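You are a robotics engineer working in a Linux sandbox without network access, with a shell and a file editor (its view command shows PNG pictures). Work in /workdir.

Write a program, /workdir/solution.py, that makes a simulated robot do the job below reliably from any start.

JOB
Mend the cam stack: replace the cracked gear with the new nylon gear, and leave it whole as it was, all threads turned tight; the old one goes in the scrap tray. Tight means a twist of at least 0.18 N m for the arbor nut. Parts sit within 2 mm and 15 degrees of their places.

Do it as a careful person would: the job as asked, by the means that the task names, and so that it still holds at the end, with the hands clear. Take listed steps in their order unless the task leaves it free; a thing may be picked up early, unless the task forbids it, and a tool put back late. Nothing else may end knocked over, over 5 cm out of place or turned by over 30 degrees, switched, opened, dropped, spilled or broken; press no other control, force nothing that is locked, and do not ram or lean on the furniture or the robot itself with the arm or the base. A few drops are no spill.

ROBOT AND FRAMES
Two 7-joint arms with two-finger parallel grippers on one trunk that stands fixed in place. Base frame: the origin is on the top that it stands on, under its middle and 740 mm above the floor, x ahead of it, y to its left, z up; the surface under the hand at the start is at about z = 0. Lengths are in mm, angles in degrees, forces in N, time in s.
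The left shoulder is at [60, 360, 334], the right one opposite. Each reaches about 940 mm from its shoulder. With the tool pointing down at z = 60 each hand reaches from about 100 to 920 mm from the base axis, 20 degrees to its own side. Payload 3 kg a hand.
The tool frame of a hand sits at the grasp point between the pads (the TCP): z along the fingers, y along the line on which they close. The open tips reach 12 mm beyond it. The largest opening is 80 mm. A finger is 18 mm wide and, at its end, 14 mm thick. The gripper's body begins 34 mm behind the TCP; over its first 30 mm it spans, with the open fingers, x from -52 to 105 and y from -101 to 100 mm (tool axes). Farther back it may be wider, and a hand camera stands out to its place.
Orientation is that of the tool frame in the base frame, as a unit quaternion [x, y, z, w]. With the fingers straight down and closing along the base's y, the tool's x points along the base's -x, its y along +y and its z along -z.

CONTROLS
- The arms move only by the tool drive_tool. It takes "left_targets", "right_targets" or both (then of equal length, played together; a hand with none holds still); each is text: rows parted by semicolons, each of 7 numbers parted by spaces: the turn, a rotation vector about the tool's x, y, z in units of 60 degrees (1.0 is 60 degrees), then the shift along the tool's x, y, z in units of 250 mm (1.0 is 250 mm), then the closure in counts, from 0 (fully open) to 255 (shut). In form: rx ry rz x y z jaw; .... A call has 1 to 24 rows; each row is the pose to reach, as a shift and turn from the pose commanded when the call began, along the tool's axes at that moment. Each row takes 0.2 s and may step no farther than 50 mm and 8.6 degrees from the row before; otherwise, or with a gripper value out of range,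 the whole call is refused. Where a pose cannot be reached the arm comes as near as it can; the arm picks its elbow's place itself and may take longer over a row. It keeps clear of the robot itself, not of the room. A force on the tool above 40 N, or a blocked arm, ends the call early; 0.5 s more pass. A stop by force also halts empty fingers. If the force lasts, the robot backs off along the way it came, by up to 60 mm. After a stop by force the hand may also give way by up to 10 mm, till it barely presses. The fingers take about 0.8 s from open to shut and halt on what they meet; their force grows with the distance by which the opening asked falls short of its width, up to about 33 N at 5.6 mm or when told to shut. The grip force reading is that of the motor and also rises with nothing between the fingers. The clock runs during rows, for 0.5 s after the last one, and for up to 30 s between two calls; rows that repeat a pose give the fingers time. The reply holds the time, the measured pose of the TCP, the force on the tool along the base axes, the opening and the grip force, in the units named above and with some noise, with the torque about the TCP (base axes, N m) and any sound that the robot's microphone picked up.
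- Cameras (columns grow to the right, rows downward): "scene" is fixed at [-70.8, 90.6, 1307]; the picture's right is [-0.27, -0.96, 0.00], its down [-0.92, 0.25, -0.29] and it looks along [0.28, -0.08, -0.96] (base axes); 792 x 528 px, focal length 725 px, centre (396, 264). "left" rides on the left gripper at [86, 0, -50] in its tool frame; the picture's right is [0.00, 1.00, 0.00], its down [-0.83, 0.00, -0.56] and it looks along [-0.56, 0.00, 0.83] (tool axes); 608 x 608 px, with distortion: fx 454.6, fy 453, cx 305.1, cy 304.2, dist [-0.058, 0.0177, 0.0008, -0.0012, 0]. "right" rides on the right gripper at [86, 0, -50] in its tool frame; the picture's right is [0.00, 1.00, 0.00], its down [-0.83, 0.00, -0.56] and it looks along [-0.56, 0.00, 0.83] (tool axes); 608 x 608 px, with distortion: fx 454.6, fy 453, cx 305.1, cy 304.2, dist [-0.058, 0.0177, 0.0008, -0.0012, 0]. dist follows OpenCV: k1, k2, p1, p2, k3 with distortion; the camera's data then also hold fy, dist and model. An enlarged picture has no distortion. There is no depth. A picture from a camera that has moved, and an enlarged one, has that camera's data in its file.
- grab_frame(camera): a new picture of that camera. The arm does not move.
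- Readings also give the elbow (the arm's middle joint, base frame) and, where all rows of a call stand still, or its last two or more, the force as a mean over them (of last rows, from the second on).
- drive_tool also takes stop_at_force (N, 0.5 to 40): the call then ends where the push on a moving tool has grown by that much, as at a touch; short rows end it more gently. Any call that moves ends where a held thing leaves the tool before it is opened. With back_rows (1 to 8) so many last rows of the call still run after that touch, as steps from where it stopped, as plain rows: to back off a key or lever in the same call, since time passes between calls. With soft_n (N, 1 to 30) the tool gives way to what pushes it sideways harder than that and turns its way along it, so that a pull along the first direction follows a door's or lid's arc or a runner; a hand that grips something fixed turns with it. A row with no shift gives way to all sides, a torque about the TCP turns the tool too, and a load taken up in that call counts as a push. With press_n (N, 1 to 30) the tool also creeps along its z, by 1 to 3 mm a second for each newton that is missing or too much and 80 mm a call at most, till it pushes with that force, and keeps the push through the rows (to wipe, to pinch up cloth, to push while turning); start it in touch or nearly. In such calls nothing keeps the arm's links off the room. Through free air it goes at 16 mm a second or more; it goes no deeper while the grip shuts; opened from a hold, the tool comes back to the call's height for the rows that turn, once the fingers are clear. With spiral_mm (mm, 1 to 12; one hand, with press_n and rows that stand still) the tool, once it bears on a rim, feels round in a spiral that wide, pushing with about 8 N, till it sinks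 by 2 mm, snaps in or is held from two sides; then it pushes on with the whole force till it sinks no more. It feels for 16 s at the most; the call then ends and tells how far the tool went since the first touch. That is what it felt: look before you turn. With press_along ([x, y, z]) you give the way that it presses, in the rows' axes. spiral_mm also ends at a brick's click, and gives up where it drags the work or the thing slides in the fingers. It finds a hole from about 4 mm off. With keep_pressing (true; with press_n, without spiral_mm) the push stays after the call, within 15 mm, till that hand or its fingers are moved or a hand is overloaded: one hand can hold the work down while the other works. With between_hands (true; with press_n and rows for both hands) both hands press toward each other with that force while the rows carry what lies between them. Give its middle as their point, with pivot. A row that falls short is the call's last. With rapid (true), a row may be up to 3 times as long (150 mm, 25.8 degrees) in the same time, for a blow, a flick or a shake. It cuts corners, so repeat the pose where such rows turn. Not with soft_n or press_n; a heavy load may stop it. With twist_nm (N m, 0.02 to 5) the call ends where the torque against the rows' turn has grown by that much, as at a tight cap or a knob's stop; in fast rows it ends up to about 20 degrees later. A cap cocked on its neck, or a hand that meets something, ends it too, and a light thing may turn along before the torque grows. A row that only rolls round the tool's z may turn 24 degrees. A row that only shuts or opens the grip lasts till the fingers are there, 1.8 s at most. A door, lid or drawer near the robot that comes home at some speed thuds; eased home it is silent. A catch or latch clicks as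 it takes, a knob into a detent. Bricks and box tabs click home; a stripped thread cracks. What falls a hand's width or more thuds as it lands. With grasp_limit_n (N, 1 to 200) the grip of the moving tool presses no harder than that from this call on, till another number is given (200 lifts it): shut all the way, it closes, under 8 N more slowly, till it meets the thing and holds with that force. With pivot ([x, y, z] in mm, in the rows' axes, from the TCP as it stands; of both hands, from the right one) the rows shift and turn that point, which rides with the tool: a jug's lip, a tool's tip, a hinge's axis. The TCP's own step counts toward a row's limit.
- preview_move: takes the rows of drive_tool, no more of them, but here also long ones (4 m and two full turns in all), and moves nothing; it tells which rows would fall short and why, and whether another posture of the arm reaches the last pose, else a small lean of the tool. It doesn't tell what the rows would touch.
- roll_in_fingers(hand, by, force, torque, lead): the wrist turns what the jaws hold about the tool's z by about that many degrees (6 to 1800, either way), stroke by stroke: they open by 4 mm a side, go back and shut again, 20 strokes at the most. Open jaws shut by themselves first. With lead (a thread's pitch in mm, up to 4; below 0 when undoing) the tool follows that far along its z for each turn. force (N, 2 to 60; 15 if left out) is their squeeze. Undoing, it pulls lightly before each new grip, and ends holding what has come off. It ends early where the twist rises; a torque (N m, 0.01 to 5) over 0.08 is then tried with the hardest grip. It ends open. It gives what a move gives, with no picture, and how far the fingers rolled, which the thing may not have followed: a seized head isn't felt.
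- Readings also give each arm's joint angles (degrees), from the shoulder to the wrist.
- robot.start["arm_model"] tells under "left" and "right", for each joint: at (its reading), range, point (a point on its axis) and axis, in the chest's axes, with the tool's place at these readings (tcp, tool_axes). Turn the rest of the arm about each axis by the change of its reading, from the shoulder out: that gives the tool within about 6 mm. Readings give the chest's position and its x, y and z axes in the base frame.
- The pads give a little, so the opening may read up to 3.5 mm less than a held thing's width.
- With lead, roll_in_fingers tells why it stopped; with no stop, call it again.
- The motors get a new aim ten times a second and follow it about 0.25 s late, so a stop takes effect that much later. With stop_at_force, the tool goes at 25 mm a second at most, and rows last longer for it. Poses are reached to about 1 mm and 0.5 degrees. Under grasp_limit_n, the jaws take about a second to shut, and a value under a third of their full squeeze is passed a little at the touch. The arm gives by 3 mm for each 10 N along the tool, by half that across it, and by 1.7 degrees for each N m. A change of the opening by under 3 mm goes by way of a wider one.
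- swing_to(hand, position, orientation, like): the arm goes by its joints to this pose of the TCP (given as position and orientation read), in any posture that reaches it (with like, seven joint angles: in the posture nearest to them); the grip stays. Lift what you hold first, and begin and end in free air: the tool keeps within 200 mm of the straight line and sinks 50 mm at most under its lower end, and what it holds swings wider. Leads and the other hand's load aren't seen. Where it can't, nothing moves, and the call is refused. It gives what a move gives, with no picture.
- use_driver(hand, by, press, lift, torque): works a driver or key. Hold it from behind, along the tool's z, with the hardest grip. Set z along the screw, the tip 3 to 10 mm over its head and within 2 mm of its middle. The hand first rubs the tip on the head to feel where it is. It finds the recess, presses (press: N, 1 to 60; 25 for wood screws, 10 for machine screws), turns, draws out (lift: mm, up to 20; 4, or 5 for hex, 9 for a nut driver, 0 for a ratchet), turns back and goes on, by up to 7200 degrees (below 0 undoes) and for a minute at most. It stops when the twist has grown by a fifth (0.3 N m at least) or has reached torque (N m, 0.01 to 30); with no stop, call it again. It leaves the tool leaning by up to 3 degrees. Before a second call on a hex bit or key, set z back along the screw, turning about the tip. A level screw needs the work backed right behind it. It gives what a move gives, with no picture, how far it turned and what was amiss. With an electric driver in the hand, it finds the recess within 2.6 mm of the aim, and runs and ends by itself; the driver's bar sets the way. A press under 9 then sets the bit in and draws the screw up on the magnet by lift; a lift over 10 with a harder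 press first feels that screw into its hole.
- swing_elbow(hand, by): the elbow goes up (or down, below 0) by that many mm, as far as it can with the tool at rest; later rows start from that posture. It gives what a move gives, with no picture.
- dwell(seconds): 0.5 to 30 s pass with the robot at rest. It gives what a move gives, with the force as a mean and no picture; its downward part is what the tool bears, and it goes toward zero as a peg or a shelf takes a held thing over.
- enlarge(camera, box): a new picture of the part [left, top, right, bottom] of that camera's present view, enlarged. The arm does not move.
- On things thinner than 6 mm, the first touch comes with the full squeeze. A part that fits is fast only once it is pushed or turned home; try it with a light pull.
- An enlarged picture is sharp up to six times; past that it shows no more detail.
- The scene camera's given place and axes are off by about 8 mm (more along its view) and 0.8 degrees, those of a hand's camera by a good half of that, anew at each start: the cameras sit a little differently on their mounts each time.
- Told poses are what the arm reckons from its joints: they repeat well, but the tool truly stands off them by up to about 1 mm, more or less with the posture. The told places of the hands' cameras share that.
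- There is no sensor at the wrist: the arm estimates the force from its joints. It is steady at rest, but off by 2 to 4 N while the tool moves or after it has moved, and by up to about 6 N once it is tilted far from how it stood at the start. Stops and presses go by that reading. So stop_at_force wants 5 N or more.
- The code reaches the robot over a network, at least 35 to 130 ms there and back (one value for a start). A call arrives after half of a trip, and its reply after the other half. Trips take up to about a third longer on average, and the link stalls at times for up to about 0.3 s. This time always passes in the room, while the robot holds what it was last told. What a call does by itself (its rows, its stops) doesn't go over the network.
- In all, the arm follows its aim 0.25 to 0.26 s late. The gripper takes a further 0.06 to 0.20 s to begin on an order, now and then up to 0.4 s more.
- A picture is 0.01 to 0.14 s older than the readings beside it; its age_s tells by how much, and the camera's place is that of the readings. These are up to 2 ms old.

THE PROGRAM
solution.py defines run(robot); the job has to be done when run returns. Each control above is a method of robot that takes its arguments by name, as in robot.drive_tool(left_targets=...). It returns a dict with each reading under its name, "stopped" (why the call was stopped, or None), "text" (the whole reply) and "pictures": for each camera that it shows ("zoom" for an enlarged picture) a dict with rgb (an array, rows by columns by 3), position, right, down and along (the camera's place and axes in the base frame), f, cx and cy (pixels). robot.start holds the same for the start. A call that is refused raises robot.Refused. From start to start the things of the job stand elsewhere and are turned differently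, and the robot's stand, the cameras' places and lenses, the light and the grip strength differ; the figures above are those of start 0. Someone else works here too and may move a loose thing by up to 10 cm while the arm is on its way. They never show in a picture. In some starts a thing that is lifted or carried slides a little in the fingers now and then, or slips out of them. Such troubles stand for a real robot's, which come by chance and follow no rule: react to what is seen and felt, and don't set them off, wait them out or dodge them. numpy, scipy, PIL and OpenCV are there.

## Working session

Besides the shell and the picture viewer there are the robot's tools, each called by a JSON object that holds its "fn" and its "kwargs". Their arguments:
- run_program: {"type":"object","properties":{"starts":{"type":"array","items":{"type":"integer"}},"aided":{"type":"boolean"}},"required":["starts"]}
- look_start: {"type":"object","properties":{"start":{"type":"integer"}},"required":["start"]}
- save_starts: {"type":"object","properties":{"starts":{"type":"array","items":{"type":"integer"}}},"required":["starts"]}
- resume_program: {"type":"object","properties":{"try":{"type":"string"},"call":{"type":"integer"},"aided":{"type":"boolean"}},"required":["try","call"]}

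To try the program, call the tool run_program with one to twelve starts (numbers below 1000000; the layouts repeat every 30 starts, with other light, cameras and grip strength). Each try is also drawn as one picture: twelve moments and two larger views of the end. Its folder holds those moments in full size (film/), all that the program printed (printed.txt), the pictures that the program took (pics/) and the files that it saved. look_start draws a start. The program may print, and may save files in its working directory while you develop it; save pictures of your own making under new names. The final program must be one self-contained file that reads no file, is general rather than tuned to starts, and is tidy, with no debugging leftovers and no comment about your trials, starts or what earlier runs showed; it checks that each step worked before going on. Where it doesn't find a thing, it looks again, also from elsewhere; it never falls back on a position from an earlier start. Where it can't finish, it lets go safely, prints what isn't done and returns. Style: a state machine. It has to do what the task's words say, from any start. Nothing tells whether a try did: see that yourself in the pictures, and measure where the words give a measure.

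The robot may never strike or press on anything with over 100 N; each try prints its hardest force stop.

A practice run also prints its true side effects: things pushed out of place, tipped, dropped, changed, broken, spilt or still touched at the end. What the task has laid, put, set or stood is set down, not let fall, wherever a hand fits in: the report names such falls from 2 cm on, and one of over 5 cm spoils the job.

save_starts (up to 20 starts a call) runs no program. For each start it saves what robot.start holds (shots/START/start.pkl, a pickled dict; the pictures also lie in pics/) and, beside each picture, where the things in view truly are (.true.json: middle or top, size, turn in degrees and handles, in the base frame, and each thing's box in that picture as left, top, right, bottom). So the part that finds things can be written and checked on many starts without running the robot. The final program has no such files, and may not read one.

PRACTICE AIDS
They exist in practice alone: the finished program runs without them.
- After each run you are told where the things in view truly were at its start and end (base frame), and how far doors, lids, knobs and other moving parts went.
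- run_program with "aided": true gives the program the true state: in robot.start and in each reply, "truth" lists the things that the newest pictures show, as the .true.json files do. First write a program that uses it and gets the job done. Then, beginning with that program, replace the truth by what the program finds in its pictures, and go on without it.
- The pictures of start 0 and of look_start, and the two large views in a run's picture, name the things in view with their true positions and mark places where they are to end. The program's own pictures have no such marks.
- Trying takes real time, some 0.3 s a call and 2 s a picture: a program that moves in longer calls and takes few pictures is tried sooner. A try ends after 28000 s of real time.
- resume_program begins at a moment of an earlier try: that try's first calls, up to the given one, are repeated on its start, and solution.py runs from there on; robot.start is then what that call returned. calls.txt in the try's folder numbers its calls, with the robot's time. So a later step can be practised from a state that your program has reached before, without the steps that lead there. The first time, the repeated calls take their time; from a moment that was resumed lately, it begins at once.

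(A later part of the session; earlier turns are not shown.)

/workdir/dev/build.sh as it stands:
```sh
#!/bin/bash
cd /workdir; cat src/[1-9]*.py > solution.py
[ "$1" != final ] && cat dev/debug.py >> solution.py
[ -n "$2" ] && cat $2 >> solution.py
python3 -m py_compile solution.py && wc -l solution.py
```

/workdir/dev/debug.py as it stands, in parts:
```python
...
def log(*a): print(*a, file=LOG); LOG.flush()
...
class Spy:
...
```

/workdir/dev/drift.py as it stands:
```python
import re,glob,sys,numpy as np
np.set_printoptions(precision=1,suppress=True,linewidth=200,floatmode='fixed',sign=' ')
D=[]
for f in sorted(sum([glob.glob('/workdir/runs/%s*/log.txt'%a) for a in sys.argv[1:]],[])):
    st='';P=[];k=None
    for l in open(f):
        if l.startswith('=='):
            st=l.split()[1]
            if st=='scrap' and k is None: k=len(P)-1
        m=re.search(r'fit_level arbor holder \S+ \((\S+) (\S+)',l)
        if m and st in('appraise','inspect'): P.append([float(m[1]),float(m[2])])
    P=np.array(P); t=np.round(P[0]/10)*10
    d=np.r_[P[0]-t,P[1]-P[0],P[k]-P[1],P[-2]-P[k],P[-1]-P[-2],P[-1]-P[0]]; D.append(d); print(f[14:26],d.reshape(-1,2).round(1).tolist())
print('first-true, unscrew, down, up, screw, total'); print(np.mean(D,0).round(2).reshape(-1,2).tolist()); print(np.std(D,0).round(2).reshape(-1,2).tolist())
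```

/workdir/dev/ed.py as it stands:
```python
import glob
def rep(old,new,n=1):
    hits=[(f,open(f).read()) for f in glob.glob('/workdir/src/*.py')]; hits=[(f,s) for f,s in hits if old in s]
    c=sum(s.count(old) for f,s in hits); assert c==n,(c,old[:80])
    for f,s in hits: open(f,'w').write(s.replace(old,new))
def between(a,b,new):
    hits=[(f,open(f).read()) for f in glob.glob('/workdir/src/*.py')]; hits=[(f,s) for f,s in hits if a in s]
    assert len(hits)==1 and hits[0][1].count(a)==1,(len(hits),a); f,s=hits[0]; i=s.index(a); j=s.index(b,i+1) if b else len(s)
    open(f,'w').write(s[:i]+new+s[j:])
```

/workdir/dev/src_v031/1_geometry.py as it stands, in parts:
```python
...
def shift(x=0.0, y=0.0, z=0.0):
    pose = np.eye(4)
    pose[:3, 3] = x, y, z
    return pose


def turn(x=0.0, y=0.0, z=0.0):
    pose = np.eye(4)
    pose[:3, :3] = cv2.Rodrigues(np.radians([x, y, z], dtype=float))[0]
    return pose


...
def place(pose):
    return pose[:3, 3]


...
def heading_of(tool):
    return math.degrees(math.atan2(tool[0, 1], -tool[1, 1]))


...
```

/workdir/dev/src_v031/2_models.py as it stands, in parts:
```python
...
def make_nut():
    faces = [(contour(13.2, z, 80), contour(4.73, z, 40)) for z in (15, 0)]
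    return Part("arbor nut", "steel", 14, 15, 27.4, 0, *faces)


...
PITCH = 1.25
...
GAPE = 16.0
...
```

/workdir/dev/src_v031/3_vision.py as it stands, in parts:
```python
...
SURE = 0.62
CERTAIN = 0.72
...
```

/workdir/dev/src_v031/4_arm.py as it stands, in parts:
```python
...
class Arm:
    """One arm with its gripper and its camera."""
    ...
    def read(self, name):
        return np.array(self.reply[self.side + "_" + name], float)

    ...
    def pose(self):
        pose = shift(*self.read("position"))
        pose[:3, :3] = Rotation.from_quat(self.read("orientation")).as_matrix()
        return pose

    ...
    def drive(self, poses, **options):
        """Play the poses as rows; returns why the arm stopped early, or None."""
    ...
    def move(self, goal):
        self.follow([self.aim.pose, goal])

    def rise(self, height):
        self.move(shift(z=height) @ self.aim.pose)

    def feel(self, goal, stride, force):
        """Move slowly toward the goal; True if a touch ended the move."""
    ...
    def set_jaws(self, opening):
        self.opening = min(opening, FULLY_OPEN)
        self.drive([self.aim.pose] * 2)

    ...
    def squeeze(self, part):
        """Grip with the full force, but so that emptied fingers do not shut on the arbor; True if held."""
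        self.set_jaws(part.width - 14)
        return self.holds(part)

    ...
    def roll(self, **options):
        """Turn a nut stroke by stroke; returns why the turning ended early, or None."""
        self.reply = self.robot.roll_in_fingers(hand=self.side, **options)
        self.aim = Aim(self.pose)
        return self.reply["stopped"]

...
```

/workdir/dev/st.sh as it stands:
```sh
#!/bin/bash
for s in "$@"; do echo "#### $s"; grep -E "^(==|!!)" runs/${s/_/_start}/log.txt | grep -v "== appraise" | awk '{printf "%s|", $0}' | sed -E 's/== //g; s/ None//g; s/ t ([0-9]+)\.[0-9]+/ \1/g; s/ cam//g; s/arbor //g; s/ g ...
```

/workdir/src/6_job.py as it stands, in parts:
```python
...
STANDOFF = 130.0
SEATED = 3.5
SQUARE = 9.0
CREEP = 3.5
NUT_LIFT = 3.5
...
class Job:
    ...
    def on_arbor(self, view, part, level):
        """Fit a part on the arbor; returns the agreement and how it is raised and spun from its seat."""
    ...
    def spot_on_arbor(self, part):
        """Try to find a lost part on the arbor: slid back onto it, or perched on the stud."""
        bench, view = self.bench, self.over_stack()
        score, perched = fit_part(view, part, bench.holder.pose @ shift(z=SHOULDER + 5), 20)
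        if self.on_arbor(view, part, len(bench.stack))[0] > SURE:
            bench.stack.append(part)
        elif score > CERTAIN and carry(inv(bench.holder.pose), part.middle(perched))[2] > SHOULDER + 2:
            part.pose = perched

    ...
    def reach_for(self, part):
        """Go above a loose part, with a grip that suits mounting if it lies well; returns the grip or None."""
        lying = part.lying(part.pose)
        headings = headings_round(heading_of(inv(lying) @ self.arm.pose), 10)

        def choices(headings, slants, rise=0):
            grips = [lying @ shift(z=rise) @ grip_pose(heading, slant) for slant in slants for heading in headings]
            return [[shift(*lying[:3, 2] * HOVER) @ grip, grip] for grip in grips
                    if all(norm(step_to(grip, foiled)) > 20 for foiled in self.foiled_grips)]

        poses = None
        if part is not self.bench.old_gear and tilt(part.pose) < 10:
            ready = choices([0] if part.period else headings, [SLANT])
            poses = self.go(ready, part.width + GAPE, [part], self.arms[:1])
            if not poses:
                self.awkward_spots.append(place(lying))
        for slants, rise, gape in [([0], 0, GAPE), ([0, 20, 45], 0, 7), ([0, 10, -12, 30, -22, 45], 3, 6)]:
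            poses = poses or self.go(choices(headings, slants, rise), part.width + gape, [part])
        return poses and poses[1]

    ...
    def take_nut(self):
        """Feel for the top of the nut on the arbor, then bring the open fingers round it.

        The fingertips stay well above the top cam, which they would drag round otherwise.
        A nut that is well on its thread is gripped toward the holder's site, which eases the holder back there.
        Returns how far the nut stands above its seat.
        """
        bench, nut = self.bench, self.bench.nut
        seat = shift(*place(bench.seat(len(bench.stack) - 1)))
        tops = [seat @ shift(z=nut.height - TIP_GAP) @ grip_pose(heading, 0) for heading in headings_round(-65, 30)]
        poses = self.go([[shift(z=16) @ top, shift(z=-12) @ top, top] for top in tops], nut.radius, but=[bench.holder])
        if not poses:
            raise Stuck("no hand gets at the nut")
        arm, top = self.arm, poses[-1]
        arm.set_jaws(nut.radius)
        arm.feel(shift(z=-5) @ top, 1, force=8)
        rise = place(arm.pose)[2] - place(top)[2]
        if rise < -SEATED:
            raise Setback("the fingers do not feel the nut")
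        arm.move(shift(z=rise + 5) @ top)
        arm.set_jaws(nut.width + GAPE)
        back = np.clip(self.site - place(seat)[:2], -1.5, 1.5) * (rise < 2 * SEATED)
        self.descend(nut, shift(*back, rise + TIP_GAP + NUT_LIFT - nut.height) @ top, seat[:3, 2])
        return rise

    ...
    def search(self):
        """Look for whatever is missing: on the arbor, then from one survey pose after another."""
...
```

```bash
cd /workdir && sed -n 45,159p src/2_models.py
```

```text
    def middle(self, pose):
        return carry(pose, [0, 0, self.height / 2])


class Part(Thing):
    """A round part of the stack.

    width is what the jaws read when they hold it. Its rim repeats every period degrees;
    each face is given as the edges of that rim and the edges that do not repeat.
    """

    def __init__(self, name, colour, radius, height, width, period, top, underside):
        surface = np.vstack([contour(r, z, 24)[:, 0] for r in (radius, radius / 2) for z in (0, height)])
        super().__init__(name, colour, radius, height, np.vstack(top), surface)
        self.width, self.period = width, period
        self.top, self.underside = top, underside
        self.box = np.array([[(-radius, -radius, 0), (radius, radius, height)]], float)
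        self.overturn = shift(z=height) @ turn(x=180)

    def lying(self, pose):
        """The frame under the middle of whichever face is down."""
        return pose if tilt(pose) < 90 else pose @ self.overturn

    def lies_on(self, thing):
        middle = carry(inv(thing.pose), self.middle(self.pose))
        return np.all(abs(middle[:2]) < thing.surface[:, :2].max(axis=0) + self.radius - 3)


def make_cam(colour, count, lobes):
    def outline(angle):
        return 21.13 + 3 * lobes(count * angle)
    pointer = polygon([(-8, 0), (-17, 3.25), (-17, -3.25)], 11, 14)
    return Part(colour + " cam", colour, 24, 11, 45.9, 360 / count,
                (contour(outline, 11, 131), np.vstack([bore(11), pointer])),
                (np.vstack([contour(outline, 3, 131), contour(18, 0, 30)]), bore(0)))


def make_gear(name, colour):
    return Part(name, colour, 26, 18, 51.2, 10,
                (np.vstack([contour(teeth, 12, 151), contour(12.45, 18, 30)]), bore(18)),
                (contour(teeth, 0, 151), bore(0)))


def make_nut():
    faces = [(contour(13.2, z, 80), contour(4.73, z, 40)) for z in (15, 0)]
    return Part("arbor nut", "steel", 14, 15, 27.4, 0, *faces)


def make_holder():
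    edges = [rectangle(-47.05, 47.05, -59.1, 59.1, 15.9, 30),
             rectangle(26, 41.5, 28.1, 37.8, 35.9, 12), rectangle(26, 41.5, -37.8, -28.1, 35.9, 12)]
    surface = [grid(np.linspace(-48, 48, 13), np.linspace(-60, 60, 16), [14]),
               grid([26, 34, 42], np.linspace(-42, 42, 12), [26, 37]),
               grid([-6, 6], [-6, 6], np.linspace(24, STUD_TOP, 10))]
    return Thing("arbor holder", "slate", 77, 32, np.vstack(edges), np.vstack(surface))


def make_tray():
    rim = rectangle(-50, 50, -55, 55, 18, 24)
    surface = [rim[:, 0], rectangle(-46, 46, -51, 51, 18, 12)[:, 0], grid([-47, 47], [-52, 52], [18])]
    return Thing("scrap tray", "red", 75, 18, rim, np.vstack(surface))


CAMS = [
    ("red", 9, lambda a: 0.5 - 0.5 * np.tanh(2.5 * np.cos(a)) / math.tanh(2.5)),
    ("blue", 3, lambda a: abs(np.sin(a / 2))),
    ("green", 4, lambda a: np.maximum(0, np.cos(a)) ** 3),
    ("black", 6, lambda a: 0.5 + 0.5 * np.cos(a)),
]
BOARD_TOP = 11.0
TRAY_FLOOR = 4.0
COLLAR_TOP = 22.0
SHOULDER = 81.3
STUD_TOP = 96.0
PITCH = 1.25
TIGHT = 0.18

CAMERA_MOUNT = shift(86, 0, -50) @ turn(y=-34.2) @ turn(z=90)
FULLY_OPEN = 80.0
GAPE = 16.0
TIP_GAP = 1.6
FOREARM = np.array([[(-62, -70, -390), (62, 145, 62)]], float)


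def pad_edges(opening):
    """Outline of the two dark finger pads as the hand camera sees it, in the tool frame."""
    pad = np.vstack([straight(start, end, count) for start, end, count in [
        ((8.8, 9.37, -5.9), (8.7, 9.65, 8.3), 20), ((7.65, 9.65, 10.4), (7.4, 0, 10.5), 16),
        ((8.8, 8.04, -5.9), (-8.3, 8.04, -5.9), 12), ((-8.3, 8.04, -5.9), (-8.7, 0, -5.6), 12),
        ((-8.7, 0, -5.6), (-8.8, 0, 0.9), 8)]]) + [0, opening / 2, 0]
    return np.vstack([pad, pad * [1, -1, 1]])


def finger_boxes(opening):
    inner = opening / 2
    return np.array([[(-9.3, min(ys), z0), (9.3, max(ys), z1)]
                     for z0, z1, thick in [(-6, 12, 15), (-18, -6, 21), (-36, -18, 27)]
                     for ys in [(inner, inner + thick), (-inner, -inner - thick)]])


def hand_boxes(opening):
    """Fingers and the way that they close, palm, cable, camera, its stalk and wrist, in the tool frame."""
    body = [[(-30, -102, -100), (30, 102, -34)], [(-52, -60, -130), (-30, 60, -42)],
            [(70, -18, -82), (108, 18, -40)], [(30, -8, -110), (72, 8, -62)],
            [(-65, -75, -260), (75, 75, -105)]]
    return np.vstack([finger_boxes(opening), finger_boxes(opening - GAPE)[:2], body])


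def grip_pose(heading, slant):
    """Tool pose, in a part's frame, that takes its rim with the fingertips just above its foot."""
    lean = math.radians(slant)
    reach = TIP_GAP + 12 * math.cos(lean) + 9 * math.sin(lean)
    return turn(z=heading) @ shift(-1.2 * math.sin(lean), 0, reach) @ attitude(0, slant)
```

```bash
cd /workdir && grep -l "passed its limit" runs/0[23]*/log.txt; for f in $(grep -l "passed its limit" runs/02[4-9]*/log.txt runs/03*/log.txt); do echo $f; grep -B1 "passed its limit" $f | cut -c1-120; done; echo; grep -h "grip True" runs/029*/log.txt runs/03[02]*/log.txt | awk '{ for(i=1;i<=NF;i++) if ($i ~ /^s[0-9]/) { s=substr($i,2)+0; if (s<5) print $0 } }' | cut -c1-60 | head -50
```

```text
runs/032_start73/log.txt
runs/032_start73/log.txt
    drive r t672.5 {'stop': 7} [344.9, 237.1, 23.9] h36.9 s0.1 F [-1.6, -0.8, 5.9] Tz 0.1 w 50.7 q [49, 47, 16, 98, -20,
    drive r t673.5  [345.0, 237.5, 23.6] h36.9 s0.1 F [-1.9, 1.2, 2.1] Tz 0.05 w 63.6 q [49, 48, 16, 98, -20, 38, -140] 

  grip True [ 0.46  0.01 17.73] h0.0 s0.1 roll -0.0
  grip True [ 0.95 -0.34 13.9 ] h-35.9 s0.6 roll 0.1
  grip True [ 1.13  0.08 16.51] h-0.0 s0.1 roll 0.0
  grip True [ 0.59 -0.13 13.5 ] h164.4 s0.2 roll -0.2
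  grip True [-0.32 -0.03 18.29] h0.0 s0.2 roll 0.1
  grip True [ 0.49  0.1  17.4 ] h0.0 s0.2 roll 0.2
  grip True [-0.25  0.28 13.94] h134.4 s0.3 roll -0.2
  grip True [ 0.62 -0.   17.66] h0.0 s0.4 roll 0.2
  grip True [-0.08  0.06 13.62] h40.4 s0.1 roll -0.1
  grip True [ 0.01 -0.04 13.17] h11.1 s0.9 roll -0.9
  grip True [ 0.43  0.01 17.42] h0.0 s0.0 roll -0.0
  grip True [ 0.24 -0.2  13.98] h-31.2 s0.2 roll -0.1
  grip True [ 0.34  0.08 17.63] h-0.0 s0.1 roll 0.0
  grip True [ 0.1   0.23 13.82] h42.2 s0.3 roll 0.2
  grip True [ 0.42  0.02 18.52] h0.0 s0.2 roll 0.1
  grip True [ 0.16 -0.02 13.68] h166.6 s0.1 roll -0.1
  grip True [ 0.5   0.01 17.74] h-0.0 s0.3 roll -0.0
  grip True [ 0.04  0.43 13.29] h-100.6 s0.1 roll -0.0
  grip True [-0.51  0.06 17.14] h-0.0 s0.4 roll -0.0
  grip True [ 0.53  0.04 18.17] h0.0 s0.2 roll 0.2
  grip True [ 0.47 -0.32 13.32] h144.3 s0.1 roll -0.1
  grip True [ 0.64  0.1  13.08] h-164.1 s0.8 roll 0.7
  grip True [-0.21  0.02 13.75] h-0.0 s0.1 roll 0.1
  grip True [ 0.09 -0.01 17.43] h0.0 s0.2 roll -0.0
  grip True [-0.24  0.14 13.44] h-21.1 s0.4 roll -0.3
  grip True [ 0.58  0.04 17.78] h0.0 s0.4 roll 0.4
  grip True [ 0.54 -0.01 13.26] h-21.7 s1.1 roll 1.1
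  grip True [ 0.53 -0.   18.47] h-0.0 s0.1 roll 0.1
  grip True [ 1.23 -0.02 14.11] h0.0 s0.1 roll 0.1
  grip True [ 0.57  0.08 17.85] h-0.0 s0.5 roll -0.1
  grip True [-0.01 -0.2  13.23] h-137.3 s0.2 roll 0.1
  grip True [ 0.66 -0.   16.66] h0.0 s0.1 roll 0.1
  grip True [ 0.04 -0.02 13.71] h32.1 s0.5 roll -0.4
  grip True [ 0.34 -0.13 18.77] h-0.0 s0.1 roll 0.1
  grip True [ 1.05  0.04 17.33] h0.0 s0.3 roll 0.3
  grip True [-0.11 -0.06 12.43] h-116.2 s0.2 roll -0.1
  grip True [ 0.47  0.03 13.23] h-173.8 s0.4 roll 0.4
  grip True [ 0.16  0.02 17.73] h-0.0 s0.1 roll 0.1
  grip True [ 0.07  0.36 13.85] h-102.5 s0.2 roll -0.2
  grip True [-0.41 -0.11 13.67] h43.6 s1.3 roll 1.2
  grip True [ 0.42  0.04 17.55] h0.0 s0.0 roll 0.0
  grip True [ 0.15 -0.03 13.73] h164.5 s0.0 roll -0.0
  grip True [-0.04  0.02 17.98] h-0.0 s0.1 roll 0.0
  grip True [ 0.2  -0.16 13.19] h-35.7 s0.2 roll 0.1
  grip True [ 0.27  0.   17.86] h0.0 s0.3 roll 0.1
  grip True [ 0.27  0.4  12.92] h-135.7 s0.1 roll 0.0
  grip True [ 0.99 -0.05 17.8 ] h-0.0 s0.6 roll -0.0
  grip True [-0.02  0.07 12.3 ] h-82.9 s0.1 roll -0.0
  grip True [ 0.34 -0.14 12.88] h145.0 s0.4 roll -0.4
  grip True [ 0.12  0.02 17.78] h0.0 s0.1 roll -0.1
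```

```bash
cd /workdir && grep -E "^==|fit_level arbor holder" runs/032_start73/log.txt | cut -c1-90 | sed -n 1,22p; sed -n 68,112p runs/032_start73/log.txt | grep -E "roll_|nut rise|on_arbor|==" | sed -E 's/ q \[[^]]*\]//' | cut -c1-260
```

```text
== start None t 0.0
  v1 fit_level arbor holder 0.81 (321.5 67.0 11.2 y-0.0 t0.0) 0.7s
  v2 fit_level arbor holder 0.81 (321.3 67.2 11.5 y0.1 t0.0) 0.0s
== appraise None t 21.5
  v10 fit_level arbor holder 0.87 (319.7 69.5 10.9 y-0.2 t0.0) 0.0s
== unscrew None t 25.4
== recover None t 258.0
== search None t 260.7
  v11 fit_level arbor holder 0.87 (319.3 69.6 10.7 y-0.2 t0.0) 0.0s
== appraise None t 267.2
  v12 fit_level arbor holder 0.88 (319.5 69.5 10.6 y-0.2 t0.0) 0.0s
== unscrew None t 270.1
== park arbor nut t 408.5
== appraise None t 440.1
  v15 fit_level arbor holder 0.86 (319.4 70.0 10.7 y3.9 t0.0) 0.0s
== lift_off None t 448.9
== park black cam t 458.8
== appraise None t 485.6
  v18 fit_level arbor holder 0.84 (319.6 69.8 10.8 y3.9 t0.0) 0.0s
== lift_off None t 497.1
== park green cam t 508.0
== appraise None t 527.0
  v11 on_arbor arbor nut 0.87 rise 7.77 (0.1 0.3 91.8 y-0.0 t0.0)
== appraise None t 267.2
  v12 on_arbor arbor nut 0.78 rise 8.77 (0.3 0.3 92.8 y-0.0 t0.0)
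== unscrew None t 270.1
  nut rise 8.0
    roll_ r t342.8 {'by': -810, 'forc': 30, 'lead': -1.25} [320.0, 69.7, 121.0] h-159.3 s0.5 F [-0.1, 0.3, 2.0] Tz 0.02 w 42.2 it turns too hard, or the strokes slip, at about 0.42 N m ['fingers rolled: -239.0', 'strokes: 7']
  nut rise 8.1
    roll_ r t405.7 {'by': -810, 'forc': 30, 'lead': -1.25} [319.7, 69.6, 126.6] h-50.4 s0.6 F [0.3, 0.6, 1.4] Tz -0.16 w 27.4 it has come off its thread and is still held ['fingers rolled: -255.0', 'strokes: 6']
== park arbor nut t 408.5
== appraise None t 440.1
```

```bash
cd /workdir && grep -n -E "roll" runs/032_start73/calls.txt | cut -c1-140 | head; sed -n 56,72p runs/032_start73/calls.txt | cut -c1-100; grep -h "turns too hard" runs/0[123]*/log.txt | cut -c1-60 | wc -l; grep -l "turns too hard" runs/0[123]*/log.txt; grep -l "nut slipped" runs/0[123]*/log.txt
```

```text
34:34 104.8 s roll_in_fingers
47:47 187.1 s roll_in_fingers
60:60 254.3 s roll_in_fingers
83:83 342.8 s roll_in_fingers
95:95 405.7 s roll_in_fingers
443:443 1048.8 s roll_in_fingers
455:455 1119.0 s roll_in_fingers
467:467 1184.1 s roll_in_fingers
491:491 1241.2 s roll_in_fingers
56 201.7 s drive_tool
57 202.7 s drive_tool
58 204.3 s drive_tool
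59 205.3 s drive_tool
60 254.3 s roll_in_fingers
61 255.3 s drive_tool
62 256.1 s drive_tool
63 258.0 s drive_tool
64 259.3 s drive_tool
65 260.7 s drive_tool
66 261.8 s swing_elbow
67 262.0 s preview_move
68 267.2 s drive_tool
69 267.3 s enlarge
70 268.5 s swing_elbow
71 268.7 s preview_move
72 270.1 s drive_tool
1
runs/032_start73/log.txt
runs/016_start1/log.txt
runs/019_start12/log.txt
runs/023_start30/log.txt
runs/024_start34/log.txt
runs/030_start60/log.txt
runs/030_start67/log.txt
runs/032_start73/log.txt
```

```bash
cd /workdir && for s in 016_1 019_12 023_30 024_34 030_60 030_67; do dev/st.sh $s | grep -o -E "####.*|[a-z_]+ Setback the nut slipped out of the fingers(\|[^|]*){5}"; done; sed -n 71,84p runs/032_start73/log.txt | sed -E 's/ q \[[^]]*\]//' | cut -c1-150
```

```text
#### 016_1
mount Setback the nut slipped out of the fingers|recover 706|search 709|!! search Stuck the nut is nowhere to be seen|give_up 777|recover 777
#### 019_12
park Setback the nut slipped out of the fingers|recover 277|search 280|lift_off 295|park black 305|lift_off 329
#### 023_30
park Setback the nut slipped out of the fingers|recover 281|search 284|lift_off 301|park black 311|lift_off 336
#### 024_34
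park Setback the nut slipped out of the fingers|recover 282|search 286|!! search Stuck the nut is nowhere to be seen|give_up 402|recover 402
#### 030_60
park Setback the nut slipped out of the fingers|recover 295|search 298|lift_off 318|park black 328|lift_off 355
mount Setback the nut slipped out of the fingers|recover 835|search 838|fetch 851|fetch 860|park nut 870
#### 030_67
mount Setback the nut slipped out of the fingers|recover 733|search 736|fetch 748|fetch 754|fetch 763
    drive r t270.1  [318.8, 68.9, 157.6] h-0.1 s40.0 F [-1.3, 1.0, 2.0] Tz 0.02 w 79.9  
  v12 fit_level arbor holder 0.88 (319.5 69.5 10.6 y-0.2 t0.0) 0.0s
  v12 on_arbor arbor nut 0.78 rise 8.77 (0.3 0.3 92.8 y-0.0 t0.0)
== unscrew None t 270.1
    drive r t275.1  [320.1, 69.1, 137.3] h-65.3 s0.2 F [-1.5, 0.6, 3.5] Tz 0.02 w 14.4  
    drive r t276.1  [320.0, 69.1, 137.2] h-65.3 s0.2 F [-1.5, 0.4, 2.9] Tz 0.03 w 14.4  
    drive r t279.1 {'stop': 8} [319.5, 69.9, 129.6] h-65.3 s0.2 F [-0.2, 0.0, 3.2] Tz 0.01 w 14.4 stopped in row 12 (right hand): the force on the too
    drive r t280.1  [319.4, 69.3, 134.3] h-64.7 s0.4 F [-0.1, 1.4, 2.0] Tz 0.03 w 14.4  
    drive r t281.6  [319.4, 69.3, 134.3] h-64.6 s0.5 F [0.8, 1.3, 2.0] Tz 0.01 w 43.3  
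    drive r t282.6  [319.2, 69.2, 138.6] h-65.3 s0.4 F [-1.1, 2.4, 1.4] Tz 0.03 w 43.3  
    drive r t284.2 {'stop': 8} [319.6, 68.9, 123.0] h-64.7 s0.1 F [0.0, 0.7, 2.6] Tz 0.06 w 43.3  
    drive r t285.2 {'stop': 8} [319.4, 69.0, 120.4] h-64.7 s0.1 F [-1.3, -0.1, 3.1] Tz 0.08 w 43.3  
  nut rise 8.0
    roll_ r t342.8 {'by': -810, 'forc': 30, 'lead': -1.25} [320.0, 69.7, 121.0] h-159.3 s0.5 F [-0.1, 0.3, 2.0] Tz 0.02 w 42.2 it turns too hard, or t
```

```bash
cd /workdir && cat > dev/x_pull.py <<'E'

def run(robot):
    robot = Spy(robot)
    arm = Arm(robot, "right"); nut = make_nut()
    arm.opening = 43
    print('held', arm.squeeze(nut))
    z0 = arm.pose[2, 3]
    s = arm.feel(shift(z=10) @ arm.aim.pose, 2, force=9)
    print('stopped', s, arm.pose[2, 3] - z0, arm.read('force'), arm.read('width'))
E
dev/build.sh debug dev/x_pull.py
```

```text
1840 solution.py
```

{"fn": "resume_program", "kwargs": {"try": "032_start73", "call": 82}}

```text
start 73: the program ran to its end; ended at 288 s after 2 calls; force stops 0; side effects: cams nut is still touched; picture: runs/033_start73/film.png
truly, at the start (base frame, mm): nylon gear middle [220.0, -69.0, 20.0], turned -34.0 degrees; pattern cam middle [320.0, 70.0, 56.0], turned -90.0 degrees; pattern cam middle [320.0, 70.0, 67.0], turned -90.0 degrees; pattern cam middle [320.0, 70.0, 78.0], turned -90.0 degrees; pattern cam middle [320.0, 70.0, 89.0], turned -90.0 degrees; arbor nut middle [320.0, 70.0, 102.0], turned -90.0 degrees; cracked gear middle [320.0, 70.0, 42.0], turned -90.0 degrees; cams scrap top [342.0, -121.0, 15.0], turned -161.0 degrees; cam stack leaflet middle [612.0, 69.0, 133.0], turned -90.0 degrees; cam arbor holder middle [320.0, 70.0, 59.0], turned -90.0 degrees; cam stack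 job board middle [345.0, 70.0, 6.0], turned -90.0 degrees
truly, at the end (base frame, mm): nylon gear middle [220.0, -69.0, 20.0], turned -34.0 degrees; pattern cam middle [319.0, 70.0, 57.0], turned -90.0 degrees; pattern cam middle [319.0, 70.0, 68.0], turned -90.0 degrees; pattern cam middle [319.0, 70.0, 79.0], turned -90.0 degrees; pattern cam middle [319.0, 70.0, 90.0], turned -90.0 degrees; arbor nut middle [319.0, 70.0, 120.0], turned 73.0 degrees; cracked gear middle [319.0, 70.0, 42.0], turned -90.0 degrees; cams scrap top [342.0, -121.0, 15.0], turned -161.0 degrees; cam arbor holder middle [319.0, 70.0, 59.0], turned -90.0 degrees; cam stack job board middle [345.0, 70.0, 6.0], turned -90.0 degrees; scrap tray middle [342.0, -121.0, 20.0], turned -161.0 degrees; cam stack leaflet middle [612.0, 69.0, 133.0], turned -90.0 degrees
held True
stopped False 9.700000000000017 [-0.4  0.2 -0.7] 27.4
```

```bash
cd /workdir && python3 - <<'E'
exec(open('dev/ed.py').read())
rep('''        """Try to find a lost part on the arbor: slid back onto it, or perched on the stud."""
''','''        """Try to find a lost part on the arbor: slid back onto it, or perched on the stud, as a free nut is."""
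''')
rep('''        if self.on_arbor(view, part, len(bench.stack))[0] > SURE:
            bench.stack.append(part)
''','''        agreement, off = self.on_arbor(view, part, len(bench.stack))
        free_nut = part is bench.nut and score > CERTAIN and place(off)[2] > THREADED
        if agreement > SURE and not free_nut:
            bench.stack.append(part)
''')
rep('''SEATED = 3.5
''','''SEATED = 3.5
THREADED = 6.5
''')
rep('''np.clip(self.site - place(seat)[:2], -1.5, 1.5) * (rise < 2 * SEATED)''','''np.clip(2 * (self.site - place(seat)[:2]), -1.6, 1.6) * (rise < THREADED)''')
rep('''[([0], 0, GAPE), ([0, 20, 45], 0, 7),''','''[([0], 1, GAPE), ([0, 20, 45], 1, 7),''')
E
cat dev/x_drop.py; dev/build.sh
```

```text
_follow = Arm.follow
DROP = {}
def follow(s, *legs):
    if not DROP:
        DROP['rng'] = rng = np.random.default_rng(int(s.robot.start['pictures']['scene']['rgb'].sum()) + SEED); DROP['n'] = 0
        DROP['at'] = set(rng.choice(np.arange(1, 15), 3, replace=False).tolist())
    if s.load and len(legs) == 3:
        DROP['n'] += 1
        poses = [p for leg in legs for p in paced(leg, 30)]
        if DROP['n'] in DROP['at'] and len(poses) > 5:
            k = int(DROP['rng'].integers(1, len(poses) - 1))
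            if k > 12: s.drive(poses[:k - 6]); poses = poses[k - 6:]; k = 6
            a = s.rows(poses[:k + 2]); s.opening = s.load.width + 5; b = s.rows(poses[:k + 2]); key = list(a)[0]
            s.reply = s.robot.drive_tool(**{key: '; '.join(a[key].split('; ')[:k] + b[key].split('; ')[k:])}); s.aim = Aim(s.pose)
            print('TEST DROP', s.load.name, place(s.pose).round()); log('!! TEST DROP', s.load.name, place(s.pose).round())
            s.set_jaws(0); s.check_load()
    return _follow(s, *legs)
Arm.follow = follow
SEED = 0
1834 solution.py
```

{"fn": "run_program", "kwargs": {"starts": [73,15,65,60,64,63]}}

```text
start 73: the program ran to its end; ended at 1104 s after 461 calls; force stops 0; side effects: none; picture: runs/034_start73/film.png
truly, at the start (base frame, mm): nylon gear middle [220.0, -69.0, 20.0], turned -34.0 degrees; pattern cam middle [320.0, 70.0, 56.0], turned -90.0 degrees; pattern cam middle [320.0, 70.0, 67.0], turned -90.0 degrees; pattern cam middle [320.0, 70.0, 78.0], turned -90.0 degrees; pattern cam middle [320.0, 70.0, 89.0], turned -90.0 degrees; arbor nut middle [320.0, 70.0, 102.0], turned -90.0 degrees; cracked gear middle [320.0, 70.0, 42.0], turned -90.0 degrees; cams scrap top [342.0, -121.0, 15.0], turned -161.0 degrees; cam stack leaflet middle [612.0, 69.0, 133.0], turned -90.0 degrees; cam arbor holder middle [320.0, 70.0, 59.0], turned -90.0 degrees; cam stack job board middle [345.0, 70.0, 6.0], turned -90.0 degrees
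truly, at the end (base frame, mm): nylon gear middle [320.0, 69.0, 42.0], turned -90.0 degrees; pattern cam middle [320.0, 70.0, 56.0], turned -91.0 degrees; pattern cam middle [320.0, 70.0, 67.0], turned -91.0 degrees; pattern cam middle [320.0, 70.0, 78.0], turned -91.0 degrees; pattern cam middle [320.0, 69.0, 89.0], turned -91.0 degrees; arbor nut middle [320.0, 70.0, 102.0], turned -156.0 degrees; cracked gear middle [340.0, -119.0, 24.0], turned -105.0 degrees; cams scrap top [342.0, -121.0, 15.0], turned -161.0 degrees
Setback: the nylon gear slipped out of the fingers
Done: the stack stands on the nylon gear, its nut is tight, and the cracked gear is in the tray.
cpu 101

start 15: the program ran to its end; ended at 1130 s after 446 calls; force stops 0; side effects: none; picture: runs/034_start15/film.png
truly, at the start (base frame, mm): nylon gear middle [164.0, 29.0, 20.0], turned 12.0 degrees; pattern cam middle [270.0, 170.0, 56.0], turned -90.0 degrees; pattern cam middle [270.0, 170.0, 67.0], turned -90.0 degrees; pattern cam middle [270.0, 170.0, 78.0], turned -90.0 degrees; pattern cam middle [270.0, 170.0, 89.0], turned -90.0 degrees; arbor nut middle [270.0, 170.0, 102.0], turned -90.0 degrees; cracked gear middle [270.0, 170.0, 42.0], turned -90.0 degrees; cams scrap top [345.0, -5.0, 15.0], turned -90.0 degrees; cam stack leaflet middle [557.0, 175.0, 133.0], turned -90.0 degrees; scrap tray middle [345.0, -5.0, 20.0], turned -90.0 degrees
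truly, at the end (base frame, mm): nylon gear middle [269.0, 170.0, 42.0], turned -93.0 degrees; pattern cam middle [269.0, 170.0, 56.0], turned -93.0 degrees; pattern cam middle [269.0, 170.0, 67.0], turned -94.0 degrees; pattern cam middle [269.0, 170.0, 78.0], turned -94.0 degrees; pattern cam middle [269.0, 170.0, 89.0], turned -94.0 degrees; cracked gear middle [344.0, -5.0, 24.0], turned -90.0 degrees; cams scrap top [345.0, -5.0, 15.0], turned -90.0 degrees
Done: the stack stands on the nylon gear, its nut is tight, and the cracked gear is in the tray.
cpu 94

start 65: the program ran to its end; ended at 1080 s after 444 calls; force stops 0; side effects: none; picture: runs/034_start65/film.png
truly, at the start (base frame, mm): nylon gear middle [129.0, -76.0, 16.0], turned -124.0 degrees; pattern cam middle [270.0, 120.0, 56.0], turned -90.0 degrees; pattern cam middle [270.0, 120.0, 67.0], turned -90.0 degrees; pattern cam middle [270.0, 120.0, 78.0], turned -90.0 degrees; pattern cam middle [270.0, 120.0, 89.0], turned -90.0 degrees; arbor nut middle [270.0, 120.0, 102.0], turned -90.0 degrees; cracked gear middle [270.0, 120.0, 42.0], turned -90.0 degrees; cams scrap top [267.0, -70.0, 15.0], turned 136.0 degrees; cam stack leaflet middle [564.0, 199.0, 133.0], turned -89.0 degrees; cam arbor holder middle [270.0, 120.0, 59.0], turned -90.0 degrees; cam stack job board middle [295.0, 120.0, 6.0], turned -90.0 degrees; scrap tray middle [267.0, -70.0, 20.0], turned 136.0 degrees
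truly, at the end (base frame, mm): nylon gear middle [269.0, 120.0, 42.0], turned -91.0 degrees; pattern cam middle [269.0, 120.0, 56.0], turned -91.0 degrees; pattern cam middle [270.0, 119.0, 67.0], turned -91.0 degrees; pattern cam middle [270.0, 119.0, 78.0], turned -91.0 degrees; pattern cam middle [270.0, 120.0, 89.0], turned -91.0 degrees; arbor nut middle [270.0, 119.0, 102.0], turned 83.0 degrees; cracked gear middle [264.0, -69.0, 24.0], turned -75.0 degrees; cams scrap top [267.0, -70.0, 15.0], turned 136.0 degrees
Done: the stack stands on the nylon gear, its nut is tight, and the cracked gear is in the tray.
cpu 97

start 60: the program ran to its end; ended at 1146 s after 472 calls; force stops 0; side effects: none; picture: runs/034_start60/film.png
truly, at the start (base frame, mm): nylon gear middle [370.0, 26.0, 20.0], turned 106.0 degrees; pattern cam middle [270.0, 20.0, 56.0], turned -90.0 degrees; pattern cam middle [270.0, 20.0, 67.0], turned -90.0 degrees; pattern cam middle [270.0, 20.0, 78.0], turned -90.0 degrees; pattern cam middle [270.0, 20.0, 89.0], turned -90.0 degrees; arbor nut middle [270.0, 20.0, 102.0], turned -90.0 degrees; cracked gear middle [270.0, 20.0, 42.0], turned -90.0 degrees; cams scrap top [345.0, -155.0, 15.0], turned -90.0 degrees; cam stack leaflet middle [565.0, 20.0, 133.0], turned -90.0 degrees; scrap tray middle [345.0, -155.0, 20.0], turned -90.0 degrees
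truly, at the end (base frame, mm): nylon gear middle [270.0, 19.0, 42.0], turned -91.0 degrees; pattern cam middle [270.0, 20.0, 56.0], turned -90.0 degrees; pattern cam middle [270.0, 19.0, 67.0], turned -91.0 degrees; pattern cam middle [270.0, 19.0, 78.0], turned -91.0 degrees; pattern cam middle [270.0, 19.0, 89.0], turned -91.0 degrees; arbor nut middle [270.0, 19.0, 102.0], turned -164.0 degrees; cracked gear middle [343.0, -155.0, 24.0], turned -90.0 degrees; cams scrap top [345.0, -155.0, 15.0], turned -90.0 degrees
Setback: the red cam slipped out of the fingers
Setback: the fingers did not get hold of the green cam
Setback: the green cam is not where it was
Done: the stack stands on the nylon gear, its nut is tight, and the cracked gear is in the tray.
cpu 93

start 64: the program ran to its end; ended at 1066 s after 446 calls; force stops 0; side effects: none; picture: runs/034_start64/film.png
truly, at the start (base frame, mm): nylon gear middle [170.0, -106.0, 20.0], turned -145.0 degrees; pattern cam middle [270.0, 120.0, 56.0], turned -90.0 degrees; pattern cam middle [270.0, 120.0, 67.0], turned -90.0 degrees; pattern cam middle [270.0, 120.0, 78.0], turned -90.0 degrees; pattern cam middle [270.0, 120.0, 89.0], turned -90.0 degrees; arbor nut middle [270.0, 120.0, 102.0], turned -90.0 degrees; cracked gear middle [270.0, 120.0, 42.0], turned -90.0 degrees; cams scrap top [345.0, -55.0, 15.0], turned -90.0 degrees; cam stack leaflet middle [565.0, 120.0, 133.0], turned -90.0 degrees; scrap tray middle [345.0, -55.0, 20.0], turned -90.0 degrees
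truly, at the end (base frame, mm): nylon gear middle [269.0, 120.0, 42.0], turned -91.0 degrees; pattern cam middle [270.0, 120.0, 56.0], turned -91.0 degrees; pattern cam middle [269.0, 119.0, 67.0], turned -91.0 degrees; pattern cam middle [270.0, 120.0, 78.0], turned -91.0 degrees; pattern cam middle [269.0, 120.0, 89.0], turned -91.0 degrees; arbor nut middle [270.0, 119.0, 102.0], turned 84.0 degrees; cracked gear middle [344.0, -55.0, 24.0], turned -90.0 degrees; cams scrap top [345.0, -55.0, 15.0], turned -90.0 degrees
Done: the stack stands on the nylon gear, its nut is tight, and the cracked gear is in the tray.
cpu 83

start 63: the program ran to its end; ended at 1078 s after 471 calls; force stops 0; side effects: none; picture: runs/034_start63/film.png
truly, at the start (base frame, mm): nylon gear middle [171.0, -96.0, 20.0], turned 121.0 degrees; pattern cam middle [270.0, 20.0, 56.0], turned -90.0 degrees; pattern cam middle [270.0, 20.0, 67.0], turned -90.0 degrees; pattern cam middle [270.0, 20.0, 89.0], turned -90.0 degrees; arbor nut middle [270.0, 20.0, 102.0], turned -90.0 degrees; cracked gear middle [270.0, 20.0, 42.0], turned -90.0 degrees; cams scrap top [345.0, -155.0, 15.0], turned -90.0 degrees; cam stack leaflet middle [565.0, 20.0, 133.0], turned -90.0 degrees; scrap tray middle [345.0, -155.0, 20.0], turned -90.0 degrees; cam stack job board middle [295.0, 20.0, 6.0], turned -90.0 degrees; cam arbor holder middle [270.0, 20.0, 59.0], turned -90.0 degrees
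truly, at the end (base frame, mm): nylon gear middle [269.0, 20.0, 42.0], turned -90.0 degrees; pattern cam middle [270.0, 20.0, 56.0], turned -91.0 degrees; pattern cam middle [270.0, 20.0, 67.0], turned -91.0 degrees; pattern cam middle [270.0, 20.0, 78.0], turned -91.0 degrees; pattern cam middle [270.0, 20.0, 89.0], turned -91.0 degrees; arbor nut middle [269.0, 20.0, 102.0], turned 120.0 degrees; cracked gear middle [345.0, -155.0, 24.0], turned -90.0 degrees; cams scrap top [345.0, -155.0, 15.0], turned -90.0 degrees
Done: the stack stands on the nylon gear, its nut is tight, and the cracked gear is in the tray.
cpu 97
```

```bash
cd /workdir && python3 dev/drift.py 034; grep "fit_level arbor holder" runs/034_start15/log.txt | tail -3 | cut -c1-90; awk '/== screw_down/{f=1} f' runs/034_start15/log.txt | grep -E "roll_|twis|nut rise|==" | sed -E 's/ q \[[^]]*\]//' | cut -c1-220; echo; grep -B8 -A8 "did not get hold" runs/034_start60/log.txt | sed -E 's/ q \[[^]]*\]//' | cut -c1-130; grep "fit_part green cam 0.[789]" runs/034_start60/log.txt | cut -c1-80
```

```text
034_start15/ [[-2.1, 0.0], [-0.4, 0.0], [0.3, 0.1], [-0.5, -0.6], [0.0, 0.3], [-0.6, -0.2]]
034_start60/ [[-0.8, 0.1], [-0.3, -0.2], [0.1, -0.1], [-0.1, -0.3], [-0.1, -0.1], [-0.4, -0.7]]
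034_start63/ [[-0.6, 0.1], [-0.1, -0.2], [0.1, 0.0], [-0.3, -0.2], [0.0, 0.2], [-0.3, -0.2]]
034_start64/ [[-1.1, -0.6], [-0.3, -0.3], [0.1, -0.1], [-0.3, -0.4], [0.1, 0.2], [-0.4, -0.6]]
034_start65/ [[-0.7, -0.8], [-0.4, -0.1], [0.1, 0.1], [-0.2, -0.4], [0.0, -0.2], [-0.5, -0.6]]
034_start73/ [[-0.2, -0.6], [-0.2, 0.2], [-0.2, -0.2], [0.0, -0.3], [0.2, 0.1], [-0.2, -0.2]]
first-true, unscrew, down, up, screw, total
[[-0.92, -0.3], [-0.28, -0.1], [0.08, -0.03], [-0.23, -0.37], [0.03, 0.08], [-0.4, -0.42]]
[[0.59, 0.37], [0.11, 0.16], [0.15, 0.11], [0.16, 0.12], [0.09, 0.18], [0.13, 0.22]]
  v61 fit_level arbor holder 0.92 (268.0 169.9 10.3 y0.1 t0.0) 0.0s
  v62 fit_level arbor holder 0.84 (267.3 169.5 10.3 y0.1 t0.0) 0.0s
  v63 fit_level arbor holder 0.84 (267.3 169.8 10.5 y-2.9 t0.0) 0.0s
== screw_down None t 817.7
  nut rise 8.3
    roll_ r t887.5 {'by': 810, 'forc': 30, 'lead': 1.25, 'torq': 0.24} [268.1, 169.7, 116.3] h-156.1 s0.5 F [-0.2, -1.2, 2.0] Tz -0.21 w 42.1  ['fingers rolled: 810.0', 'strokes: 6']
  nut rise 5.5
    roll_ r t958.8 {'by': 810, 'forc': 30, 'lead': 1.25, 'torq': 0.24} [268.5, 169.7, 114.1] h-155.5 s0.4 F [-0.3, -0.2, 1.7] Tz 0.08 w 42.0  ['fingers rolled: 810.0', 'strokes: 6']
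  nut rise 2.7
    roll_ r t1047.5 {'by': 810, 'forc': 30, 'lead': 1.25, 'torq': 0.24} [268.6, 169.2, 112.7] h-86.4 s0.5 F [-0.3, -1.6, 0.5] Tz -0.08 w 42.0 the twist at the wrist rose to the torque asked for ['fingers rolled: 725.0', 
== tighten None t 1050.0
  nut rise 0.8
    drive r t1071.4 {'twis': 0.6} [268.5, 170.6, 111.8] h-109.7 s0.2 F [0.7, -3.0, 0.1] Tz -0.07 w 26.9  
    drive r t1082.2 {'twis': 0.6} [268.5, 170.5, 111.9] h-109.7 s0.3 F [1.0, -2.9, 2.6] Tz 0.07 w 26.9  
    drive r t1091.6 {'twis': 0.6} [268.6, 170.7, 112.0] h-109.8 s0.2 F [-0.4, -3.2, 1.1] Tz 0.02 w 27.0  
    roll_ r t1107.8 {'by': 180, 'forc': 30, 'lead': 1.25, 'torq': 0.21} [268.1, 170.8, 111.6] h-71.2 s0.3 F [0.6, -2.1, 0.2] Tz -0.07 w 41.9 the twist at the wrist rose to the torque asked for ['fingers rolled: 2.0', 'st
== inspect None t 1110.3
== retire None t 1120.2
== report None t 1129.6

== fetch None t 704.2
    drive r t709.7  [216.9, 126.7, 109.7] h-143.6 s0.1 F [0.7, 0.9, 1.2] Tz -0.12 w 61.6  
    drive r t713.1  [188.2, 187.0, 82.6] h135.0 s40.0 F [3.4, 1.0, 1.6] Tz 0.18 w 61.6  
  v50 fit_part green cam 0.90 (187.3 187.3 10.9 y135.0 t0.1) 0.3s
    drive r t714.7  [187.5, 187.3, 42.0] h135.2 s40.0 F [1.6, 0.2, 0.5] Tz -0.04 w 61.6  
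    drive r t716.1 {'stop': 8} [188.0, 186.7, 31.0] h135.2 s40.0 F [0.8, 0.2, 0.8] Tz 0.08 w 61.6  
    drive r t717.3 {'stop': 8} [188.1, 186.9, 28.1] h135.2 s40.0 F [1.0, 1.3, 1.9] Tz 0.12 w 61.6  
    drive r t718.7  [188.1, 186.9, 28.1] h135.2 s40.0 F [1.4, 1.1, 1.9] Tz 0.14 w 31.6  
!! fetch Setback the fingers did not get hold of the green cam
== recover None t 718.7
    drive r t720.0  [188.1, 186.9, 28.0] h135.2 s40.0 F [1.5, 1.1, 2.1] Tz 0.14 w 39.8  
    drive r t724.8 {'stop': 15} [187.5, 186.5, 132.3] h135.2 s40.0 F [1.3, 0.6, 0.0] Tz 0.04 w 39.8  
    drive r t726.3 {'stop': 15} [187.9, 186.9, 152.3] h135.2 s40.0 F [1.8, -0.8, 1.0] Tz -0.02 w 39.8  
== fetch None t 726.3
    drive r t729.9  [186.9, 188.0, 81.0] h145.2 s0.3 F [2.1, 0.1, 2.7] Tz 0.04 w 61.6  
  v51 fit_part green cam 0.04 (193.1 196.5 29.1 y172.1 t16.9) 0.9s
!! fetch Setback the green cam is not where it was
  v17 fit_part green cam 0.91 (268.7 19.9 127.2 y0.2 t0.1) 0.2s
  v18 fit_part green cam 0.90 (187.0 187.3 10.8 y135.0 t0.1) 0.5s
  v50 fit_part green cam 0.90 (187.3 187.3 10.9 y135.0 t0.1) 0.3s
  v54 fit_part green cam 0.95 (280.6 193.7 10.3 y118.0 t0.2) 0.4s
  v55 fit_part green cam 0.92 (281.6 193.4 10.5 y118.1 t0.3) 0.3s
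  v56 fit_part green cam 0.92 (282.3 193.4 11.0 y118.0 t0.1) 0.3s
  v57 fit_part green cam 0.87 (282.3 193.9 46.2 y118.1 t1.5) 0.1s
  v58 fit_part green cam 0.90 (269.4 19.5 128.8 y-0.2 t0.1) 0.1s
```

```bash
cd /workdir && cat > dev/tz.py <<'E'
import re,glob,sys
for f in sorted(sum([glob.glob('/workdir/runs/%s*/log.txt'%a) for a in sys.argv[1:]],[])):
    L=open(f).read().split('\n'); out=[]
    for i,l in enumerate(L):
        if "'twis'" in l:
            t=[float(re.search(r'Tz (\S+)',L[j])[1]) for j in (i,i+1)]
            out.append('%.2f%s'%(t[0]-t[1],'*'*('torque grew' in l)))
    rolls=re.findall(r"'torq'.*?fingers rolled: (\S+)', 'strokes: (\d+)",'\n'.join(L))
    y=re.findall(r'fit_level arbor holder \S+ \(\S+ \S+ \S+ y(\S+)','\n'.join(L))
    print(f[14:26],out,[(int(float(a)),int(b)) for a,b in rolls][2:],y[-2:])
E
python3 dev/tz.py 029 030 032 034; ls dev
```

```text
029_start31/ ['0.43', '-0.06*', '0.31'] [(549, 6), (1, 2)] ['-0.1', '-0.4']
029_start60/ ['0.49', '0.31', '0.38'] [(539, 6), (0, 2)] ['0.0', '-0.3']
029_start62/ ['0.30', '0.40', '0.45'] [(563, 6), (17, 2)] ['0.0', '-0.3']
029_start63/ ['0.14', '0.11', '0.15'] [(538, 6), (2, 2)] ['-0.3', '-0.6']
029_start64/ ['0.30', '0.13', '0.09'] [(544, 6), (2, 2)] ['-0.1', '-0.5']
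029_start65/ ['0.21', '0.18', '-0.10*'] [(544, 6), (2, 2)] ['-0.2', '-0.5']
029_start70/ ['0.29', '0.14', '0.08'] [(513, 5), (2, 2)] ['-0.5', '-0.9']
029_start71/ ['0.24', '0.24', '0.20'] [(549, 6), (1, 2)] ['0.1', '-0.1']
029_start73/ ['0.20', '0.20', '0.30'] [(549, 6), (1, 2)] ['0.4', '0.2']
029_start74/ ['0.20', '0.17', '-0.09*'] [(549, 6), (2, 2)] ['-0.1', '-0.2']
030_start60/ ['0.24', '0.33', '0.26'] [(578, 6), (1, 2)] ['-0.1', '-0.4']
030_start61/ ['0.32', '0.28', '0.32'] [(563, 6), (0, 2)] ['-0.0', '-0.3']
030_start66/ ['0.28', '0.50', '0.22'] [(563, 6), (0, 2)] ['-0.1', '-0.6']
030_start67/ ['0.22', '0.34', '0.24'] [(563, 6), (2, 2)] ['0.2', '-0.0']
030_start68/ ['0.25', '0.33', '0.20'] [(544, 6), (1, 2)] ['-0.2', '-0.5']
030_start69/ ['0.30', '0.41', '-0.11*'] [(565, 6), (1, 2)] ['-0.1', '-1.0']
030_start72/ ['0.20', '0.20', '0.34'] [(578, 6), (2, 2)] ['0.1', '-0.2']
030_start73/ ['0.35', '0.37', '0.24'] [(554, 6), (1, 2)] ['-0.3', '-0.6']
032_start15/ ['0.29', '0.11', '0.04'] [(544, 6), (2, 2)] ['0.1', '-0.2']
032_start60/ ['0.36', '0.29', '0.29'] [(564, 6), (2, 2)] ['0.0', '-0.7']
032_start65/ ['0.19', '0.15', '0.06'] [(544, 6), (2, 2)] ['-0.2', '-0.3']
032_start71/ ['0.20', '0.22', '0.26'] [(548, 6), (1, 2)] ['-0.3', '-0.5']
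032_start73/ ['0.38', '0.34', '0.32'] [(554, 6), (0, 2)] ['3.9', '3.6']
032_start74/ ['-0.02', '0.10', '0.13'] [(549, 6), (2, 2)] ['0.1', '-0.1']
034_start15/ ['0.10', '0.07', '-0.08'] [(725, 9), (2, 2)] ['0.1', '-2.9']
034_start60/ ['0.48', '0.31', '0.42'] [(539, 6), (0, 2)] ['0.0', '-0.3']
034_start63/ ['0.09', '0.13', '0.19'] [(539, 6), (2, 2)] ['-0.6', '-0.6']
034_start64/ ['0.37', '0.19', '0.34'] [(544, 6), (1, 2)] ['-0.1', '-0.4']
034_start65/ ['0.30', '0.33', '0.19'] [(544, 6), (2, 2)] ['-0.1', '-0.4']
034_start73/ ['0.17', '0.25', '0.30'] [(548, 6), (1, 2)] ['-0.1', '-0.3']
base.py
build.sh
debug.py
drift.py
ed.py
fake.py
kin.py
lg.sh
meas1.py
meas2.py
meas3.py
meas4.py
mont.py
off.py
padtest.py
reachmap.py
regress.py
rres.py
rshow.py
show.py
simpark.py
solution_v031.py
src_v031
st.sh
tools.py
tz.py
x_base.py
x_drop.py
x_edge.py
x_flip.py
x_pull.py
```

```bash
cd /workdir && grep roll runs/034_start15/calls.txt | tail -4; cat > dev/x_tight.py <<'E'

def run(robot):
    raw = robot; robot = Spy(robot)
    arm = Arm(robot, "right"); arm.opening = 43
    def say(tag):
        o = raw.grab_frame(camera="right")
        t = {t['name']: t['yaw'] for t in o.get('truth', [])}
        print(tag, 'nut', t.get('arbor nut'), 'holder', t.get('cam arbor holder', t.get('pattern cam')), 'h %.1f' % heading_of(arm.pose), 'Tz', arm.read('wrist_torque')[2])
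    grip = shift(z=-1.6) @ arm.pose
    say('start')
    print(arm.roll(by=450, force=30, lead=PITCH)); say('rolled')
    arm.set_jaws(43); arm.move(grip)
    for k in range(4):
        arm.set_jaws(0); say('shut')
        for a in (15, 30, 45):
            arm.drive([grip @ turn(z=b) for b in range(a - 12, a + 1, 3)]); say('  %d' % a)
        arm.set_jaws(43); arm.move(grip)
    say('end'); arm.rise(40)
E
dev/build.sh debug dev/x_tight.py
```

```text
383 887.5 s roll_in_fingers
395 958.8 s roll_in_fingers
407 1047.5 s roll_in_fingers
431 1107.8 s roll_in_fingers
1852 solution.py
```

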